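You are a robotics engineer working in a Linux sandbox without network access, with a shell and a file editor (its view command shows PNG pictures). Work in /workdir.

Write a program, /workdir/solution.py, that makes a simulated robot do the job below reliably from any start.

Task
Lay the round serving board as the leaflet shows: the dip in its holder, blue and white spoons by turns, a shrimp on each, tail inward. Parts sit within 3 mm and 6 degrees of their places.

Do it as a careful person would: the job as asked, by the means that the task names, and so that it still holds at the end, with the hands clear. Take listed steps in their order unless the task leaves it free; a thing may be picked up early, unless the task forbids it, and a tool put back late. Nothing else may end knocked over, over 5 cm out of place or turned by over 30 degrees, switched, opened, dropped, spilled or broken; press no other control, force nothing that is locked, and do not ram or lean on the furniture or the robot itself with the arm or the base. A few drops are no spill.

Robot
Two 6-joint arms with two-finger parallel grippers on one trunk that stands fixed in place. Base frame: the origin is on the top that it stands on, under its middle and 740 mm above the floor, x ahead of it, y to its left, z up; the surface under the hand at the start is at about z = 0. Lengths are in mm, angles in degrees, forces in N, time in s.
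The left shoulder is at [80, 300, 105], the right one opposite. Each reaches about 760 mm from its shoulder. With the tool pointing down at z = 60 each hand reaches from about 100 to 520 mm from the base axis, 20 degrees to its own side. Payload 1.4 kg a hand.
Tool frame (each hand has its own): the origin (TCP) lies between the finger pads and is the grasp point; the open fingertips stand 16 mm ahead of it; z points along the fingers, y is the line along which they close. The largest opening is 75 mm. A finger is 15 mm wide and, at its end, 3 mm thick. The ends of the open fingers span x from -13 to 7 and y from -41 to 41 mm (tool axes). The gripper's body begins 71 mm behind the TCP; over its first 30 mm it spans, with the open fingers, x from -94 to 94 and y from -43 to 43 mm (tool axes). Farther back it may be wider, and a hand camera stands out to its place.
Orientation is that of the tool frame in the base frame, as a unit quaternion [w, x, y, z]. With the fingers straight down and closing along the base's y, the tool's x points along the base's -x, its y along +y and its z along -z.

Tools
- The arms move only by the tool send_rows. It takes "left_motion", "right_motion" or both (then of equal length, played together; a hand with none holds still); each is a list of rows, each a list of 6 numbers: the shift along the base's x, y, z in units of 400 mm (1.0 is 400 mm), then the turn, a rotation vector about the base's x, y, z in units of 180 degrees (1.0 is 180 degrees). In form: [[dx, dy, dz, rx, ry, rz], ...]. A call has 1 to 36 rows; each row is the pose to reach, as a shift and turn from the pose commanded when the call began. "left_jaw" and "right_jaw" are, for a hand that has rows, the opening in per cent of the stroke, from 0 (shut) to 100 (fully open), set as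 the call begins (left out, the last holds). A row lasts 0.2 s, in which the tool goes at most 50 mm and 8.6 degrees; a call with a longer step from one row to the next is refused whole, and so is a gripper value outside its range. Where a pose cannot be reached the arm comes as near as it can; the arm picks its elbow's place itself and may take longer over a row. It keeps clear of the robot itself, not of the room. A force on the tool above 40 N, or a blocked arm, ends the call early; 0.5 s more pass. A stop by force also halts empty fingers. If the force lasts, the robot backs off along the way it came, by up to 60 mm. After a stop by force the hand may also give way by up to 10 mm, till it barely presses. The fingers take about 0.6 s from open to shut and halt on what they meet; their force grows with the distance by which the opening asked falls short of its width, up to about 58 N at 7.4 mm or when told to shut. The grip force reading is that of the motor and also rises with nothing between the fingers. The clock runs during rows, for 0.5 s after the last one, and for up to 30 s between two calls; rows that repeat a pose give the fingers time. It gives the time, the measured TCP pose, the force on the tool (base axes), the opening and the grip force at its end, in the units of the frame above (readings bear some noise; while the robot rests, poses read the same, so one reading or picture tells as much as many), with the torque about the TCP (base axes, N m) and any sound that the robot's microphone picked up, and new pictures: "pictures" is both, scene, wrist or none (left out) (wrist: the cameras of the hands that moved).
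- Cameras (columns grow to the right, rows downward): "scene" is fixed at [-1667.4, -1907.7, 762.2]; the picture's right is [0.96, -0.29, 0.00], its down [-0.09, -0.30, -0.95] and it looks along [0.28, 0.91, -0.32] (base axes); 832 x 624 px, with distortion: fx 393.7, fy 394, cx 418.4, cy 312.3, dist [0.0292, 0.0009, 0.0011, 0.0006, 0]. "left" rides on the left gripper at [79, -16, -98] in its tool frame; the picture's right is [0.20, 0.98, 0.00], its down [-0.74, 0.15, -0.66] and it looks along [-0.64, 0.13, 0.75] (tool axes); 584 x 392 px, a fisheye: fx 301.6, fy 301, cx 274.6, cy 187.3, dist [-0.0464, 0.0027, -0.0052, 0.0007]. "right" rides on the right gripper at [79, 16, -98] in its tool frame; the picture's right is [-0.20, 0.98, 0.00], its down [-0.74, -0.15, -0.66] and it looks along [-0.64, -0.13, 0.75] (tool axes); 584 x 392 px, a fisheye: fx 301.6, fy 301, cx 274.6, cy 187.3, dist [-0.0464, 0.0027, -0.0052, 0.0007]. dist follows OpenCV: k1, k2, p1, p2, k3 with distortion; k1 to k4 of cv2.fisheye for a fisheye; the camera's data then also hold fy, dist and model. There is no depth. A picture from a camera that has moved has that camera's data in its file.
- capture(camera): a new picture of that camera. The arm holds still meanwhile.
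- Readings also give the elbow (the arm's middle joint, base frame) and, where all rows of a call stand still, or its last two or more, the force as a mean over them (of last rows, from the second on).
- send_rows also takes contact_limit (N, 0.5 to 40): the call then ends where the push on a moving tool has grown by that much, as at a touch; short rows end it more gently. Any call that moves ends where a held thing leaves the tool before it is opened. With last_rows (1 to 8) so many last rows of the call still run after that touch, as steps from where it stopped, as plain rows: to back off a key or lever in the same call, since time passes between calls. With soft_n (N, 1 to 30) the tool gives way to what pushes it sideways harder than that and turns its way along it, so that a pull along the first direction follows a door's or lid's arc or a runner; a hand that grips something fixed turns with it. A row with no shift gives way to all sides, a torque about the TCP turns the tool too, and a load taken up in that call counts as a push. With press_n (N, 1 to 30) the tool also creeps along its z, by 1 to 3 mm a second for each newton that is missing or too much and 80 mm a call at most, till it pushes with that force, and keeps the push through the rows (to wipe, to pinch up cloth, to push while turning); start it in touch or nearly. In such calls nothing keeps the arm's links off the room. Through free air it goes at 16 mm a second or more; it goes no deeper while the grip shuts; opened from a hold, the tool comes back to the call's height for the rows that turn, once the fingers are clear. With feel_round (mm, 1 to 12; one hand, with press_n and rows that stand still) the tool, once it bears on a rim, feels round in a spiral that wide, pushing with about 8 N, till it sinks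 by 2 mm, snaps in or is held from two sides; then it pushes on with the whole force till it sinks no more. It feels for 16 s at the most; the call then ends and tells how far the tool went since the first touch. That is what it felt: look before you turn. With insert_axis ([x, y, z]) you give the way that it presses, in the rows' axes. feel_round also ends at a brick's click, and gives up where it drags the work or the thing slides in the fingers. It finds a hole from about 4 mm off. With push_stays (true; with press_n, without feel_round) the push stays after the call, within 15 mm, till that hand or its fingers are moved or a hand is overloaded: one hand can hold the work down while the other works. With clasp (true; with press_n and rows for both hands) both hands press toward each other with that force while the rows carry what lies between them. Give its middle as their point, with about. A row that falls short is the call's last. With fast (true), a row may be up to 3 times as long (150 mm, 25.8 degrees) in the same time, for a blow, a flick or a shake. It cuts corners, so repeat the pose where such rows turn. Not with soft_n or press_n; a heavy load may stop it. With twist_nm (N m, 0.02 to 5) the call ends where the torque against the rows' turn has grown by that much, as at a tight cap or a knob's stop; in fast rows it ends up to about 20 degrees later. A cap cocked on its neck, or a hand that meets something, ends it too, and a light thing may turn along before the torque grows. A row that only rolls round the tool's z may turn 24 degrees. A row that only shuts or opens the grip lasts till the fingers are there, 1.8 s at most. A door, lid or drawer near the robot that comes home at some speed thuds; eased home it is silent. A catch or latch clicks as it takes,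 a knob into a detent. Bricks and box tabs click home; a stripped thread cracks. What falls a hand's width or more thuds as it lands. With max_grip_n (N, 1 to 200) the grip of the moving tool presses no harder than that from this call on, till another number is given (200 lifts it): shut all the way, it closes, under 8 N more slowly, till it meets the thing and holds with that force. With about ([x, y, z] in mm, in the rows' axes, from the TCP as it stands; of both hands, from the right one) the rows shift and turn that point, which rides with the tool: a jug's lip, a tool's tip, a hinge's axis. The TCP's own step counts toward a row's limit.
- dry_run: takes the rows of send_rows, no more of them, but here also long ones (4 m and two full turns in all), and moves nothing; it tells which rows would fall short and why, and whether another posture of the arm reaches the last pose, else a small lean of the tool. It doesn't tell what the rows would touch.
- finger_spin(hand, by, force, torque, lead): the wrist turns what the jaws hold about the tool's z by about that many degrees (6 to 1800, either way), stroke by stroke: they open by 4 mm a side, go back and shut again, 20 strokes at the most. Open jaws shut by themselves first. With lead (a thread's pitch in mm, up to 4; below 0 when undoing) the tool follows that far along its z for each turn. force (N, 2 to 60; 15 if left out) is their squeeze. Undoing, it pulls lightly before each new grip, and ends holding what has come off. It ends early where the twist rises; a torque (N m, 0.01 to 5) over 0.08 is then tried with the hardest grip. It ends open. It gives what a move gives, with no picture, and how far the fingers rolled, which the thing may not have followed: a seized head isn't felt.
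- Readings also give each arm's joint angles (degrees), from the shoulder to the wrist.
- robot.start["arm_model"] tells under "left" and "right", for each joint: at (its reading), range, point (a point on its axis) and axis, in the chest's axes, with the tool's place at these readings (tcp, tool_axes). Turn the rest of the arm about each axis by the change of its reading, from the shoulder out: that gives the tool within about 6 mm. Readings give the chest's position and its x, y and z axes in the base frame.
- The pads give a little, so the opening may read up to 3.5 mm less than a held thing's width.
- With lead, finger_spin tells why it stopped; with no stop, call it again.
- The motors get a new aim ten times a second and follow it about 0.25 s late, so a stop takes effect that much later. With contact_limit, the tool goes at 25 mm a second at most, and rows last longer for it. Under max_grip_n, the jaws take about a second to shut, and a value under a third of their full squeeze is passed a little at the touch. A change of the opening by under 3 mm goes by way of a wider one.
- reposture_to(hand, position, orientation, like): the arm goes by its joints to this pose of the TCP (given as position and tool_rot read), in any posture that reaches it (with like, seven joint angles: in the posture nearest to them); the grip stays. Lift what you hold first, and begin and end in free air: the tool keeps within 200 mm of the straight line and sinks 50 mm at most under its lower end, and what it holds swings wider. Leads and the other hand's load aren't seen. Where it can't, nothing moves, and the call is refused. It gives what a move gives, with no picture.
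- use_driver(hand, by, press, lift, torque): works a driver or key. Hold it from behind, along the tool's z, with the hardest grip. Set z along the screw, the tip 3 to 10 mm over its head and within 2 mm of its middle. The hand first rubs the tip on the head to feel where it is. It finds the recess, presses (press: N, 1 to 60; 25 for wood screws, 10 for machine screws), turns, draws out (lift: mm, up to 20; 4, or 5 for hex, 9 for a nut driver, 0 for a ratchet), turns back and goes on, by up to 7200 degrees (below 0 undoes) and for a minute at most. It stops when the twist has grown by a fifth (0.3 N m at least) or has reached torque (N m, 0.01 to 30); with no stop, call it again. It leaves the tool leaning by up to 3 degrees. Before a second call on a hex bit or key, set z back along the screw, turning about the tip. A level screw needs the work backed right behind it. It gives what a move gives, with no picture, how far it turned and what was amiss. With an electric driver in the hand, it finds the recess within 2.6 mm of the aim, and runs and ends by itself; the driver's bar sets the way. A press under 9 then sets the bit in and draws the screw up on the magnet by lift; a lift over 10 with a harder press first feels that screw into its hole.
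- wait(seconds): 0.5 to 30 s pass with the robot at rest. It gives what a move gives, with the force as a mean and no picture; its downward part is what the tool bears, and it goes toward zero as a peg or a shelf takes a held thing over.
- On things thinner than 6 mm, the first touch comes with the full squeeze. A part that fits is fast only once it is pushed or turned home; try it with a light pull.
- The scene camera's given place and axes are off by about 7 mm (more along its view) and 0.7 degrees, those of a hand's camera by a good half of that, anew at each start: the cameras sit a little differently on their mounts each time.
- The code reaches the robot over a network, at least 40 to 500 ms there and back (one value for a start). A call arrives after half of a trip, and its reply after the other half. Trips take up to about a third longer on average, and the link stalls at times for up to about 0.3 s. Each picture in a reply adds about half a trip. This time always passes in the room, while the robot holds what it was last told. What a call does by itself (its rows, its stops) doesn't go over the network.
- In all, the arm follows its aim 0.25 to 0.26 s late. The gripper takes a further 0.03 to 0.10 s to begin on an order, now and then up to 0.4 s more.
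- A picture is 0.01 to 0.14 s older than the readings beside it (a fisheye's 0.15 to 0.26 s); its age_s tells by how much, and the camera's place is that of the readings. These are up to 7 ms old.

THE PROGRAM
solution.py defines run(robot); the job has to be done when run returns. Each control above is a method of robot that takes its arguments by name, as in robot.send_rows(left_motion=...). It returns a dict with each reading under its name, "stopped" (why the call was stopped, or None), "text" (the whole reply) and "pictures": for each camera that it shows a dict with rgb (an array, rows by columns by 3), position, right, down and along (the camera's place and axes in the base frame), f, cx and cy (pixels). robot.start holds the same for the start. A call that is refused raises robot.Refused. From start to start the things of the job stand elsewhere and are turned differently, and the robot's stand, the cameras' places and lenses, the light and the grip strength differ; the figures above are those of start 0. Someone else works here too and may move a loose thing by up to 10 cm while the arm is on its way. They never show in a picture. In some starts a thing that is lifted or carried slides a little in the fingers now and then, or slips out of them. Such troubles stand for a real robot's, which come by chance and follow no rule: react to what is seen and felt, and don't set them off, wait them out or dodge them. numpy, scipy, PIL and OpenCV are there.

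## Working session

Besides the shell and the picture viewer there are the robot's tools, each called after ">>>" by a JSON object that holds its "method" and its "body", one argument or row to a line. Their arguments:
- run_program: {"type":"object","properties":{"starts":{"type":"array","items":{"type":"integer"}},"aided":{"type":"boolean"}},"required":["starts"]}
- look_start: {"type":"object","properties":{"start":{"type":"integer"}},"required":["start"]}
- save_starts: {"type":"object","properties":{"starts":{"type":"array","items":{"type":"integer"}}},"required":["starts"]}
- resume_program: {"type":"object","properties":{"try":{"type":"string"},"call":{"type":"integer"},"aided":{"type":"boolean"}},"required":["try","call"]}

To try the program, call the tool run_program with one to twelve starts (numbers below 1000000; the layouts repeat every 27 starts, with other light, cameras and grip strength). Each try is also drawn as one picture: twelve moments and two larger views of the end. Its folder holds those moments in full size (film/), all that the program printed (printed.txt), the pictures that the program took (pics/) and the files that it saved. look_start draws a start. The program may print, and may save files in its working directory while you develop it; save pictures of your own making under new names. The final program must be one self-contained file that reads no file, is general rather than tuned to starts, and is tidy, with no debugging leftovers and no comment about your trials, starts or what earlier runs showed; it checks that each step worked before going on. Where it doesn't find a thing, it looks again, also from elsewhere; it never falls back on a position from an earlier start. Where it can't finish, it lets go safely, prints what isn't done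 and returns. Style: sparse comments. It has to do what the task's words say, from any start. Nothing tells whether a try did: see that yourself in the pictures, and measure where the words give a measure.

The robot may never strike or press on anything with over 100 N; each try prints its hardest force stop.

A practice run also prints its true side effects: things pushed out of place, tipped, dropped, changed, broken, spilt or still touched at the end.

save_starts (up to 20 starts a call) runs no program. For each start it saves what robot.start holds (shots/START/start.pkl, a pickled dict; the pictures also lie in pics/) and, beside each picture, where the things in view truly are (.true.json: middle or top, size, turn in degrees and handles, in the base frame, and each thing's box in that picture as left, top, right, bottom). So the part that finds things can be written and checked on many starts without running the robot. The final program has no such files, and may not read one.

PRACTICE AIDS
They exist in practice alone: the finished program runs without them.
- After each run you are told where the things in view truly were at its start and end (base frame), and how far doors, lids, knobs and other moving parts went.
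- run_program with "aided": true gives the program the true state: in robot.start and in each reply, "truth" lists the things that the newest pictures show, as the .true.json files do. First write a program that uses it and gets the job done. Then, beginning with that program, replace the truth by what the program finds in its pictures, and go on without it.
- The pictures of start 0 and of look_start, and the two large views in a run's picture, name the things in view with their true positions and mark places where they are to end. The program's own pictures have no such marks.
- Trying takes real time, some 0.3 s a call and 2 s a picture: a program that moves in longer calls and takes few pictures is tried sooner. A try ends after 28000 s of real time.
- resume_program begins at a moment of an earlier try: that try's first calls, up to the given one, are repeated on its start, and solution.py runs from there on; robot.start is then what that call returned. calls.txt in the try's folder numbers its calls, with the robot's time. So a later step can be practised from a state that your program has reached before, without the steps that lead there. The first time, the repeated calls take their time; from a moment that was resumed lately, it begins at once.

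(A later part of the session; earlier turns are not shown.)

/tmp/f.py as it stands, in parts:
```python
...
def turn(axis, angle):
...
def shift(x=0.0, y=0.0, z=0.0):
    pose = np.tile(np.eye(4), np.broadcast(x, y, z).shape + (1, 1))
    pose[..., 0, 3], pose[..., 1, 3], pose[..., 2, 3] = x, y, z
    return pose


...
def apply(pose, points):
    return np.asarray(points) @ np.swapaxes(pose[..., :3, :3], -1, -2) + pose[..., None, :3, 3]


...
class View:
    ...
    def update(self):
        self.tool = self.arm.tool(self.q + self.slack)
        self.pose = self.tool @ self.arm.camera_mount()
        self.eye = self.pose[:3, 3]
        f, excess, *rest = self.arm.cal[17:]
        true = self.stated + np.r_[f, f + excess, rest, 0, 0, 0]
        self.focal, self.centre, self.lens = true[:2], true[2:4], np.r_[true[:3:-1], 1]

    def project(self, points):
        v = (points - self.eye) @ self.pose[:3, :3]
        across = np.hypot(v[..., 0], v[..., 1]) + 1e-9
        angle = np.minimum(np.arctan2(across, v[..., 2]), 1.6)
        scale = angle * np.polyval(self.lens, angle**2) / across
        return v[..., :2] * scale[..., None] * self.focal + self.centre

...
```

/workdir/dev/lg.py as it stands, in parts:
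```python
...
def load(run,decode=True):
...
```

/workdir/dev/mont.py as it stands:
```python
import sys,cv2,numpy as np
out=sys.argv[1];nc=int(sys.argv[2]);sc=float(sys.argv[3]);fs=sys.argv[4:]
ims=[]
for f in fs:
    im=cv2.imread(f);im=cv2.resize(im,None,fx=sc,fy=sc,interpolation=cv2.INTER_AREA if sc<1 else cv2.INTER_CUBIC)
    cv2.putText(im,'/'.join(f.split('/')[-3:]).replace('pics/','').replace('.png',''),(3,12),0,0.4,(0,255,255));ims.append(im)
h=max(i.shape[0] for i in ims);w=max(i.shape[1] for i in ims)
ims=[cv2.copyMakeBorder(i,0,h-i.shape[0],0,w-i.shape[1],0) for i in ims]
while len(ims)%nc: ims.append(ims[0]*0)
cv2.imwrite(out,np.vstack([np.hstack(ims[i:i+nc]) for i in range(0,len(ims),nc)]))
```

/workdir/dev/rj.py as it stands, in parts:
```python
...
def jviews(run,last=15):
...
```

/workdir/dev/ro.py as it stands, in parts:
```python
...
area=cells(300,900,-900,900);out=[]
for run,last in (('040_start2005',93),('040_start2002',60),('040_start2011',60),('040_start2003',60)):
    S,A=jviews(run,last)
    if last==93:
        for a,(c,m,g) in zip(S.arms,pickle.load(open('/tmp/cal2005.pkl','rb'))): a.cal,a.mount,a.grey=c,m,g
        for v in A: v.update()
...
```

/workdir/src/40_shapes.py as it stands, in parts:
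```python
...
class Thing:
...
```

View /tmp/m.png

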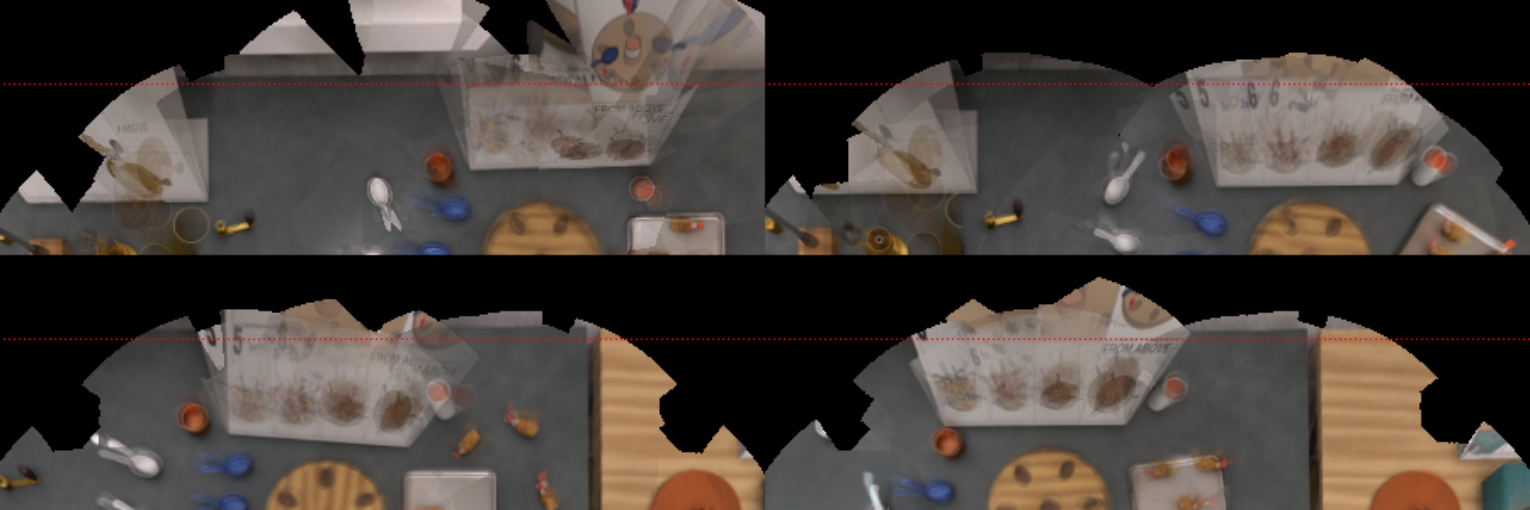

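```bash
cd /workdir/dev; export OMP_NUM_THREADS=1 OPENBLAS_NUM_THREADS=1; cat > rp.py <<'E'
from rj import *
S,A=jviews('040_start2005',93)
for a,(c,m,g) in zip(S.arms,pickle.load(open('/tmp/cal2005.pkl','rb'))): a.cal,a.mount,a.grey=c,m,g
for v in A: v.update()
E=[]
for p in ((424,628),(508,-420)):
    L=Thing('leaflet',shift(*p)@turn(2,1.5));P=apply(L.pose,L.points)
    E+=[np.linspace(P[i],P[j],60) for i,j in ((0,1),(0,4),(1,5),(4,5))]
out=[]
for v in [v for v in A if v.i in (20,22,35,73,80,91)]:
    im=np.clip(v.rgb*1.2,0,255).astype(np.uint8)[...,::-1].copy()
    for p in v.project(np.vstack(E)): cv2.circle(im,np.round(p).astype(int),1,(0,255,0),-1)
    cv2.putText(im,str(v.i),(5,15),0,.5,(0,255,255));out.append(im)
cv2.imwrite('/tmp/m.png',np.vstack([np.hstack(out[:3]),np.hstack(out[3:6])]))
E
python rp.py; (nohup python fk2.py 4 $(seq 26 -1 0) > /tmp/f5.txt 2>&1 &); cat /tmp/f4.txt; cd ..; python dev/mont.py /tmp/m2.png 3 0.8 $(for s in 2002 2015; do ls runs/040_start$s/pics/*.png | tail -3; done)
```

```text
(no output)
```

View /tmp/m.png

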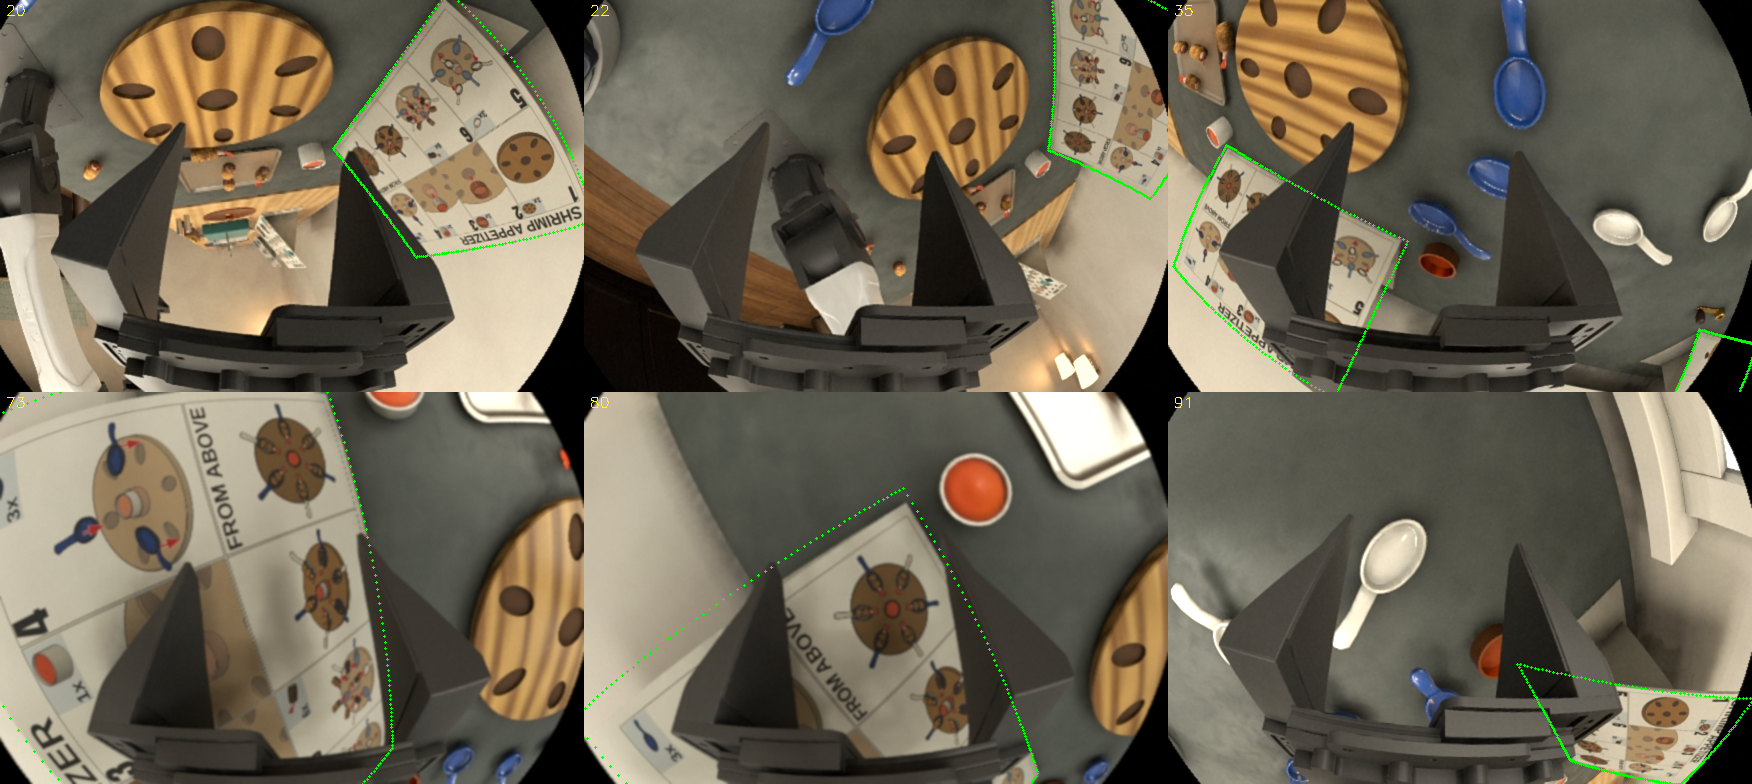

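View /tmp/m2.png

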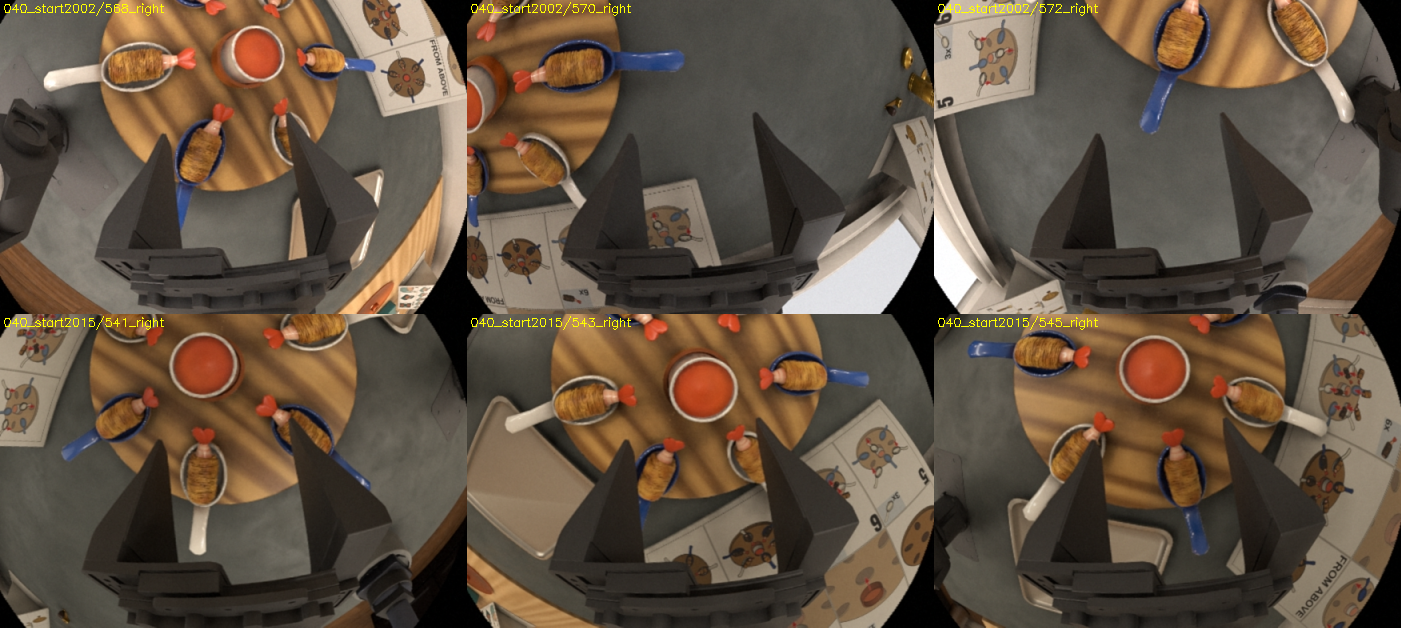

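```bash
cd /workdir/dev; python ev.py - <<'E'
2000: B 317 -366 12 -87; b 207 -310 34 154; s 247 -413 41 -148; w 213 -434 34 -146; s 241 -327 41 153; b 324 -490 34 -87; s 312 -281 41 93; w 427 -422 34 -27; s 392 -405 41 -28; b 422 -298 34 33; s 389 -320 41 33; w 311 -242 34 93; s 321 -450 41 -85; h 316 -366 31 0; d 317 -367 49 0
2002: B 268 -375 12 -93; b 159 -431 34 -152; s 343 -336 41 27; w 263 -499 34 -93; s 197 -329 41 147; w 378 -319 34 27; s 340 -420 41 -32; b 374 -443 34 -33; s 264 -460 41 -93; w 165 -308 34 147; s 191 -414 41 -152; h 268 -375 31 0; d 269 -375 49 0
2003: B 315 222 12 -84; b 215 148 34 -143; s 236 256 41 156; w 328 101 34 -84; s 324 139 41 -84; b 300 346 34 97; s 246 170 41 -144; w 413 295 34 36; s 383 272 41 36; b 428 172 34 -24; s 393 189 41 -23; w 200 271 34 156; s 304 307 41 96; h 314 221 31 0; d 314 222 49 0
2005: B 294 -375 12 -87; b 183 -319 34 154; w 190 -444 34 -146; s 365 -328 41 33; b 301 -499 34 -88; s 368 -412 41 -27; w 403 -429 34 -27; b 397 -307 34 33; s 299 -460 41 -87; w 286 -251 34 93; h 293 -375 31 0; d 294 -376 49 0
2007: B 279 -77 12 -88; b 282 -201 34 -88; s 206 -122 41 -148; w 174 -143 34 -148; s 203 -37 41 152; b 169 -19 34 152; s 281 -161 41 -89; w 274 47 34 92; s 277 7 41 92; b 383 -11 34 32; s 350 -32 41 32; w 387 -134 34 -27; s 352 -117 41 -28; h 279 -77 31 0; d 279 -77 49 0
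2009: B 282 -360 12 -86; b 291 -483 34 -85; s 204 -323 41 154; w 180 -429 34 -148; s 352 -312 41 34; b 170 -306 34 154; s 289 -444 41 -86; w 392 -414 34 -25; s 357 -397 41 -26; b 384 -291 34 34; s 212 -408 41 -146; w 273 -237 34 95; s 276 -275 41 94; h 281 -360 31 0; d 281 -359 49 0
2011: B 270 128 12 180; b 208 236 34 119; s 312 201 41 59; w 146 128 34 180; s 186 128 41 -180; b 208 21 34 -120; s 355 128 41 -2; w 332 234 34 60; s 227 55 41 -120; b 393 128 34 -1; s 228 201 41 121; w 331 21 34 -60; s 312 54 41 -61; h 270 127 31 0; d 270 126 49 0
2012: B 319 -254 12 -92; b 314 -378 34 -92; s 248 -209 41 148; w 211 -314 34 -151; s 322 -169 41 88; b 214 -188 34 148; s 244 -295 41 -152; w 424 -318 34 -31; s 393 -214 41 28; b 427 -196 34 28; s 315 -339 41 -91; w 323 -129 34 88; s 390 -298 41 -32; h 320 -255 31 0; d 320 -255 49 0
2013: B 296 -367 12 -91; b 187 -427 34 -151; s 221 -408 41 -151; w 293 -491 34 -91; s 369 -326 41 28; b 297 -244 34 89; s 223 -323 41 149; w 404 -308 34 29; s 297 -283 41 88; b 401 -432 34 -32; s 294 -452 41 -91; w 189 -303 34 148; s 369 -411 41 -32; h 295 -367 31 0; d 295 -366 49 0
2015: B 321 -66 12 180; b 383 -174 34 -60; s 236 -65 41 179; w 260 42 34 119; b 198 -65 34 179; s 278 -140 41 -120; w 259 -173 34 -120; s 279 8 41 119; b 383 42 34 59; s 364 -139 41 -61; w 444 -66 34 1; s 404 -66 41 -1; h 321 -65 31 0; d 322 -66 49 0
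2018: B 300 221 12 -93; b 294 97 34 -93; s 228 268 41 147; w 189 165 34 -153; s 375 260 41 27; b 195 288 34 147; s 304 306 41 87; w 305 345 34 87; s 296 136 41 -93; b 409 278 34 27; s 370 175 41 -33; w 403 154 34 -33; s 224 183 41 -154; h 299 220 31 0; d 300 221 49 0
2022: B 311 253 12 -87; b 318 130 34 -86; s 240 207 41 -147; w 207 185 34 -147; s 234 291 41 154; b 415 321 34 33; s 306 338 41 93; w 303 377 34 94; s 381 300 41 32; b 200 308 34 153; s 316 170 41 -87; w 421 198 34 -26; s 387 216 41 -26; h 310 253 31 0; d 310 253 49 0
E
sleep 150; cat /tmp/f4.txt /tmp/f5.txt; sed -n 1,250p ../src/80_job.py
```

```text
2000 n=14 alt worst 1.6 mm 2 deg | b0:0.9/0 b2:1.6/0 b4:0.1/1 d0:1.0/0 h0:1.0/0 s0:0.6/2 s1:0.7/1 s2:1.1/0 s3:0.8/0 s4:1.0/0 s5:1.3/1 w1:0.1/0 w3:0.8/0 w5:0.9/1
2002 n=12 alt worst 2.5 mm 1 deg | b1:2.5/0 b5:1.0/1 d0:1.0/0 h0:0.0/0 s0:0.7/0 s1:1.5/1 s2:0.7/0 s4:0.1/0 s5:1.8/1 w0:1.6/0 w2:0.1/0 w4:0.6/0
2003 n=14 alt worst 2.5 mm 1 deg | b1:0.3/0 b3:2.4/1 b5:1.4/1 d0:1.0/0 h0:1.4/0 s0:1.1/0 s1:1.6/1 s2:0.5/0 s3:2.4/0 s4:1.8/0 s5:2.4/0 w0:1.8/0 w2:2.0/0 w4:2.5/0
2005 n=11 alt worst 2.3 mm 1 deg | b0:0.9/1 b2:0.9/0 b4:1.0/1 d0:1.0/0 h0:1.0/0 s0:0.8/0 s1:1.9/0 s2:1.0/0 w1:2.3/0 w3:1.7/0 w5:1.8/1
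2007 n=14 alt worst 1.6 mm 1 deg | b0:1.4/0 b2:0.9/0 b4:1.0/0 d0:0.0/0 h0:0.0/0 s0:1.0/1 s1:1.6/0 s2:0.7/0 s3:1.0/0 s4:1.4/0 s5:1.4/0 w1:1.4/1 w3:0.9/0 w5:0.6/0
2009 n=14 alt worst 2.1 mm 2 deg | b0:0.4/1 b2:0.4/0 b4:1.0/0 d0:1.4/0 h0:1.0/0 s0:1.1/0 s1:0.9/0 s2:0.8/0 s3:0.7/0 s4:2.1/0 s5:0.8/0 w1:1.0/1 w3:0.4/1 w5:0.4/2
2011 n=14 alt worst 2.0 mm 2 deg | b1:0.3/0 b3:0.5/1 b5:1.1/1 d0:2.0/0 h0:1.0/0 s0:0.5/0 s1:0.8/0 s2:0.9/1 s3:0.5/2 s4:0.3/1 s5:0.3/1 w0:0.5/0 w2:0.8/0 w4:1.0/0
2012 n=14 alt worst 2.3 mm 1 deg | b0:0.9/0 b2:1.0/0 b4:0.6/0 d0:1.4/0 h0:1.4/0 s0:1.2/1 s1:1.0/0 s2:0.7/0 s3:0.6/0 s4:0.7/0 s5:1.4/0 w1:1.5/1 w3:1.6/0 w5:2.3/1
2013 n=14 alt worst 1.6 mm 1 deg | b1:1.6/1 b3:1.3/0 b5:1.0/0 d0:1.4/0 h0:1.0/0 s0:0.7/0 s1:0.7/1 s2:0.9/1 s3:0.7/1 s4:0.7/0 s5:1.1/0 w0:1.0/0 w2:0.9/0 w4:1.2/1
2015 n=13 alt worst 1.5 mm 1 deg | b0:1.1/1 b2:1.1/0 b4:1.1/1 d0:1.0/0 h0:1.0/0 s0:1.1/1 s1:1.1/0 s2:0.8/1 s3:1.5/1 s5:0.9/1 w1:0.3/0 w3:0.5/1 w5:1.3/1
2018 n=14 alt worst 1.6 mm 1 deg | b0:0.8/0 b2:1.4/0 b4:1.4/0 d0:0.0/0 h0:1.4/0 s0:0.7/0 s1:0.9/0 s2:0.7/0 s3:0.7/0 s4:1.5/0 s5:0.8/1 w1:0.6/0 w3:1.6/0 w5:1.0/0
2022 n=14 alt worst 1.7 mm 1 deg | b0:0.6/1 b2:0.9/0 b4:1.4/0 d0:1.0/0 h0:1.0/0 s0:1.5/0 s1:1.5/1 s2:1.3/1 s3:0.8/0 s4:1.7/1 s5:0.1/0 w1:1.1/1 w3:1.7/1 w5:0.9/0
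0 4 14 cpu 47
1 4 14 cpu 45
2 4 14 cpu 34
3 4 14 cpu 48
26 4 14 wL sR cpu 47
25 4 14 ROOM -31 [37.  0.] wL sR cpu 56
24 4 14 dR ROOM -0 [7. 1.] sR cpu 54
# The job

NEAR_BOARD = np.array([2, 2, 1.2, .15, .15, .7])
IN_FINGERS = np.array([1, .3, 1, .3, 1, 1])
SPOON_RIM = SEAT_FLOOR + 19.5
LONGEST_DRAW, HOLLOW_PLAY = 40.0, 18.0
# Offsets, along and across the fingers, that are tried where a part stands on a rim.
FEELERS = [(0, 0), (-1.6, 0), (1.6, 0), (0, 1.5), (0, -1.5), (-3.2, 0), (3.2, 0)]


def seat_pose(kind, seat):
    """A part's place, in the frame of the board."""
    if kind in ROUND:
        return shift(z=SEAT_FLOOR + 11 * (kind == "dip"))
    return turn(2, 60 * seat) @ shift(SEAT_RING, 0, SEAT_FLOOR + 23.5 * (kind == "shrimp"))


def tip_height(tool, opening):
    return apply(tool, finger_shape(opening)[0][1] * [[(1, 1, 1)], [(1, -1, 1)]])[..., 2].min()


def miss_of(kind, pose, target):
    if kind in ROUND:
        target = target @ turn(2, yaw_of(pose) - yaw_of(target))
    return between(pose, target)


class Job(Scene):
    def __init__(self, robot):
        super().__init__(robot)
        self.mishaps = (Trouble, robot.Refused, ValueError)
        self.arm, self.posture, self.first_blue = self.arms[0], None, 0
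        self.load = self.held = self.source = self.seat = None
        self.tries, self.draws, self.patience, self.in_doubt = 0, 0, 25, False
        self.missed, self.blanks, self.redone, self.in_the_way, self.drawn = [], [], [], [], np.zeros(3)

    # Planning

    def goal(self, kind, seat):
        return self.board.pose @ seat_pose(kind, seat)

    def vacant(self, kind):
        seats = range(1 if kind in ROUND else 6)
        if "spoon" in kind:
            seats = seats[(self.first_blue + (kind == "white spoon")) % 2::2]
        return [seat for seat in seats if all(part.seat != seat for part in self.of(kind))]

    def loose(self, kind):
        return [part for part in self.of(kind) if part.seat is None]

    def beneath(self, pose):
        return [part for part in self.parts if apart(part.pose, pose) < 15]

    @staticmethod
    def bearer(parts, pose):
        return next((part for part in parts if apart(part.pose, pose) < 15 and part.pose[2, 3] < pose[2, 3] - 5), None)

    def efforts(self, kind, pose, opening, askew=False):
        """The cost of holding a part at this pose, for each arm and grip."""
        space = self.space(*self.beneath(pose))
        grips, awkward = grasps(kind, askew)
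        return np.array([stances(space, arm, kind, pose, grips, opening)[1] for arm in self.arms]) + awkward / 2

    def takes(self, part, askew=False):
        """The cost of taking the part, for each arm and grip. The hand leans with a rolled shrimp."""
        unlike = lean_of(grasps(part.kind, askew)[0]) - np.clip(roll_of(inv(upright(part)) @ part.pose), -28, 28)
        return self.efforts(part.kind, upright(part), gape(part.kind, askew), askew) + (unlike / 16)**2

    def transfers(self, kind, parts, seats):
        """The cost of a transfer in one go, for each part, seat, arm and grip."""
        take = np.array([self.takes(part) for part in parts])
        return take[:, None] + [self.efforts(kind, self.goal(kind, seat), WIDTH[kind] + 8) for seat in seats]

    def choose_colours(self):
        """Picks the seats for the blue spoons."""
        costs = [np.minimum(self.transfers(kind, self.of(kind), range(6)).min((2, 3)), 30)
                 if self.of(kind) else np.zeros((1, 6)) for kind in ("blue spoon", "white spoon")]
        self.first_blue = min((0, 1), key=lambda first: sum(
            cost[linear_sum_assignment(cost)].sum() for cost in (costs[0][:, first::2], costs[1][:, 1 - first::2])))

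    def plan(self, kind):
        """The next part to move and its seat. Parts on the board or close by it come first."""
        parts, seats = self.loose(kind), self.vacant(kind)
        costs = self.transfers(kind, parts, seats).min((2, 3))
        ways = np.array([[apart(part.pose, self.goal(kind, seat)) for seat in seats] for part in parts])
        costs = np.minimum(costs, 30) + np.sqrt(ways) / 5
        i, j = min(zip(*linear_sum_assignment(costs)), key=lambda pair: (
            min(self.off_board(parts[pair[0]]), 0 if kind == "shrimp" else 70), costs[pair]))
        note('plan', kind, parts[i].pose[:3, 3], 'seat', seats[j], costs[i, j])
        return parts[i], seats[j]

    def off_board(self, part):
        return norm((apply(part.pose, part.points) - self.board.middle)[:, :2], axis=1).min() - BOARD_RADIUS

    def choose_grip(self, part, seat):
        """The arm, grip and opening to take the part with: to its seat, or else to a free spot."""
        kind, costs = part.kind, self.transfers(part.kind, [part], [seat])[0, 0]
        if costs.min() < np.inf and self.ready_for(kind):
            a, g = np.unravel_index(costs.argmin(), costs.shape)
            return self.arms[a], grasps(kind)[0][g], gape(kind)
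        for askew in (False, True):
            options = []
            for arm, cost in zip(self.arms, self.takes(part, askew)):
                at = np.argsort(cost)[:min(14, np.isfinite(cost).sum())]
                if len(at):
                    relays = self.relays(part, seat, arm, grasps(kind, askew)[0][at], cost[at], gape(kind))
                    options += [(*relay, arm) for relay in relays]
            if options:
                _, _, grip, arm = min(options, key=lambda option: option[0])
                return arm, grip, gape(kind, askew)
        return None

    def free_spots(self, part, arm):
        """Poses for the part on the bare table, and how unhandy each is."""
        x, y, heading = np.random.default_rng(0).uniform((30, -480, 0), (540, 480, 360), (6000, 3)).T
        poses = shift(x, y + arm.foot[1, 3]) @ turn(2, heading) @ resting(part.kind)
        points = apply(poses, skin(part.kind)[::12])
        if part.fall:
            points = np.hstack([points, apply(poses @ resting(part.kind, part.fall), skin(part.kind)[::12])])
        i, j = np.moveaxis(np.round((points - TABLE[0, 0]) / CELL).astype(int), -1, 0)[:2]
        free = cv2.erode(self.bare, np.ones((7, 7)))[i, j].min(1) > .5
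        free &= abs(poses[:, 1, 3] - self.board.middle[1]) < WORKPLACE - 110
        free[free] = self.space(part).tree.query(points[free], distance_upper_bound=20)[0].min(1) > 18
        poses = poses[free][:1200]
        way, aloof = (norm((poses - thing.pose)[:, :2, 3], axis=1) for thing in (part, self.board))
        return poses, way / 300 + np.maximum(280 - aloof, 0) / 20

    def relays(self, part, seat, arm, grips, costs, opening):
        """Free spots where the arm can put the part down, to be taken anew: cost, pose, grip."""
        kind, space = part.kind, self.space(part)
        onward = self.efforts(kind, self.goal(kind, seat), WIDTH[kind] + 8) + grasps(kind)[1] / 2
        # A shrimp that has rolled far is turned back one flat side at a time.
        rest, options = turn(0, -36 * np.trunc(lean_of(grips[0]) / 38) * (kind == "shrimp")), []
        rest = shift(z=max(3.5 - tip_height(resting(kind) @ rest @ grips[0], opening), 0)) @ rest
        for pose, unhandy in zip(*self.free_spots(part, arm)):
            first = stances(space, arm, kind, pose @ rest, grips, opening)[1] + costs
            if first.min() < np.inf:
                cost = min((stances(space, taker, kind, pose, grasps(kind)[0][put < np.inf], gape(kind))[1]
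                            + put[put < np.inf]).min(initial=np.inf) for taker, put in zip(self.arms, onward))
                if cost < np.inf:
                    options.append((first.min() + cost + unhandy, pose @ rest, grips[first.argmin()]))
            if len(options) == 20:
                break
        return options

    def elbow_room(self, pose):
        """With the board at this pose: the room that its spoons, and the hand, have to spare at an arm's foot."""
        arm, kind = self.nearest(pose[:3, 3]), "blue spoon"
        seats, grips = pose @ seat_pose(kind, np.arange(6)), grasps(kind)[0]
        x, y, _ = abs(apply(seats, skin(kind)) - arm.foot[:3, 3]).T
        tools = min(seats, key=lambda seat: apart(seat, arm.foot)) @ grips[grips[:, 2, 2] < -.95]
        hand = Space([], np.zeros((1, 3)), {arm: arm.q}).room(arm, arm.solve(tools), WIDTH[kind] + 8).max()
        return min(np.hypot(x, y).min() - 61, np.hypot(x, np.maximum(y - 72, 0)).min() - 52, hand / 1.5 - 3)

    def cramped(self):
        movable = self.draws < 4 and norm(self.drawn) < LONGEST_DRAW - 7 and not self.board.riders
        return movable and self.elbow_room(self.board.pose) < 0

    def make_room(self):
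        """Draws the empty board a little away from an arm's foot, by its middle hollow."""
        board, space = self.board, self.space(self.board)
        arm = self.arm = self.nearest(board.middle)

        def cost(move):
            pose = shift(*move) @ board.pose
            spare = space.tree.query(apply(pose, board.points))[0].min()
            lack = 3 * max(6 - self.elbow_room(pose), 0) + max(12 - spare, 0)
            return norm(self.drawn + move) > LONGEST_DRAW, norm(move) + lack

        move = min(lathe([(length, 0) for length in range(7, 41, 3)]), key=cost)
        headings = bearing(move[1], move[0]) + np.array([-105, -90, -75, 75, 90, 105])
        tools = shift(*board.pose[:2, 3], SEAT_FLOOR + 1 + FINGERTIP) @ turn(2, headings) @ DOWN
        tool = tools[effort(space, arm, tools, 4, 6).argmin()]
        note('make room', self.elbow_room(board.pose), move, arm.solve(tool), effort(space, arm, tools, 4, 6), board)
        self.travel(arm, arm.solve(raised(arm, tool)), opening=4)
        home, self.in_doubt = board.pose, True
        if agreement(track([self.look(arm)], board, home, NEAR_BOARD), board) > .4:
            tool, way = shift(*(board.pose - home)[:3, 3]) @ tool, unit(move)
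            arm.glide(tool)
            for _ in range(32):
                gone = (arm.tool() - tool)[:3, 3] @ way
                left = norm(move) + HOLLOW_PLAY - gone
                note(' left', left, (arm.tool() - tool)[:3, 3], arm.aim - arm.q)
                if left < 2 or abs(arm.aim - arm.q).max() > 22:
                    break
                # The joints yield, so their aims run on by what they lack. A slight lift eases the pull.
                stride, rise = min(left, 9 if gone < HOLLOW_PLAY - 1 else 5), 1.6 * (gone > HOLLOW_PLAY - 4)
                aim = arm.aim + .8 * (arm.solve(shift(*way[:2] * (gone + stride), rise) @ tool) - arm.q)
                drive({arm: paced(np.linspace(arm.aim, np.clip(aim, JOINT_MIN, JOINT_MAX), 5), .04)})
            move = way * max(gone - HOLLOW_PLAY, 0)
            drive({arm: paced(np.linspace(arm.aim, arm.solve(shift(*move) @ tool), 5), .35)})
            lift(arm)
            board.move(shift(*move) @ home)
        self.follow_board(self.look_at(arm, board.middle, 260, 4))
        self.drawn += (board.pose - home)[:3, 3]
        note(' room', self.elbow_room(board.pose), (board.pose - home)[:3, 3], self.drawn, yaw_of(board.pose), board)
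        self.in_doubt = False

    # Taking

    def forget(self, part):
        self.parts.remove(part)
        self.lost.add(part.kind)
        self.missed.append((part.kind, part.middle * (1, 1, 0) + (0, 0, 15)))
        self.unseat(part)

    def unseat(self, part):
        part.seat, part.hidden_below = None, -np.inf
        if part in self.board.riders:
            self.board.riders.remove(part)

    def look_past(self, part):
        """A view of the part, in which what stands over it is hidden."""
        view = self.look(self.arm)
        for other in self.parts:
            if other.middle[2] > part.middle[2] + 5 and apart(other.pose, part.pose) < 150:
                view.hide(other)
        return view

    def locate(self, part, home, views):
        """Corrects the pose of a lying part by a new picture."""
        views.append(self.look_past(part))
        before = part.pose
        play = spread(part, 5, 1.5, .2, 4)
        if part.kind == "shrimp":
            track(views[:2], part, home, play + 20 * np.eye(6)[3], (10, 5, 3, 2))
            if abs(roll_of(part.pose) - roll_of(home)) > 5:
                home = part.pose
        score = agreement(track(views, part, home, play, (10, 5, 3, 2)), part)
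        if score < .55 and len(views) > 1:
            del views[:-1]
            score = agreement(track(views, part, home, play, (14, 8, 4, 2)), part)
        note(' locate', len(views), score, between(before, part.pose), part)
        # A part that was found again where it seemed to be missing is merely hard to see from here.
        again = sum(apart(home, spot) < 8 for spot in self.blanks)
        if score < max(.4 - .1 * again, .2):
            part.pose = home
            self.blanks.append(home)
            self.forget(part)
            raise (Trouble if again else Astray)(f"the {part.kind} is not where it was")

    def prod(self, part):
        """Pushes a part that the fingers can't get round toward open ground."""
        space, others, home = self.space(), self.space(part), part.pose
        points, options = apply(home, skin(part.kind)[::3]), []
        ground = BOARD_TOP * (apart(home, self.board.pose) < BOARD_RADIUS)
        middle = np.r_[home[:2, 3], max(points[:, 2].min(), ground) + 6]
        lean, spin = corners((0, -30, 30), range(0, 360, 90)).T
        awkward = abs(lean) / 43 + (spin % 180 == 0) / 2
        for arm, way, back, push in itertools.product(self.arms, ring(1, 1, 0, 24), (26, 34, 42, 50), (6, 18)):
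```

```bash
for i in $(seq 1 56); do n=$(cat /tmp/f4.txt /tmp/f5.txt | cut -d' ' -f1 | sort -u | wc -l); [ $n -ge 27 ] && break; sleep 10; done; cat /tmp/f4.txt /tmp/f5.txt | sort -n | cut -c1-200
```

```text
0 4 14 cpu 47
1 4 14 cpu 45
2 4 14 cpu 34
3 4 14 cpu 48
4 4 14 sR ROOM -0 [7. 1.] wL cpu 47
5 4 14 ROOM -5 [16. -3.] bL wL cpu 45
6 4 14 cpu 31
7 4 14 sR ROOM -14 [19.  0.] cpu 46
8 4 14 cpu 32
9 4 14 sR cpu 48
10 4 14 cpu 43
11 4 14 ROOM -12 [19.  0.] cpu 31
12 4 14 cpu 51
13 4 14 cpu 36
14 4 14 sR bL cpu 39
14 4 14 sR bL cpu 43
15 4 14 sR cpu 38
16 4 14 wL cpu 52
17 4 14 cpu 41
18 4 14 sR bL ROOM -36 [40.  0.] cpu 59
19 4 14 bR ROOM -11 [19.  0.] cpu 42
20 4 14 cpu 45
21 4 14 bL wL cpu 40
22 4 14 sR cpu 40
23 4 14 cpu 30
24 4 14 dR ROOM -0 [7. 1.] sR cpu 54
25 4 14 ROOM -31 [37.  0.] wL sR cpu 56
26 4 14 wL sR cpu 47
```

```bash
pkill -f "fk2.p[y]"; cd /workdir/dev; python final.py /workdir/solution.py; cd ..; cp solution.py old/final_045.py; diff old/final_040.py solution.py
```

```text
never used {'_'}
undefined {'trouble'}
long [] lines 2038
417c417
<     "leaflet": [("white", np.vstack([corners([-6, 190], [-220, 220], [0]), corners([184], [-220, 220], [265])]))],
---
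>     "leaflet": [("white", np.vstack([corners([x, 190], [-220, 220], [z]) for x, z in ((-6, 0), (132, 268))]))],
```

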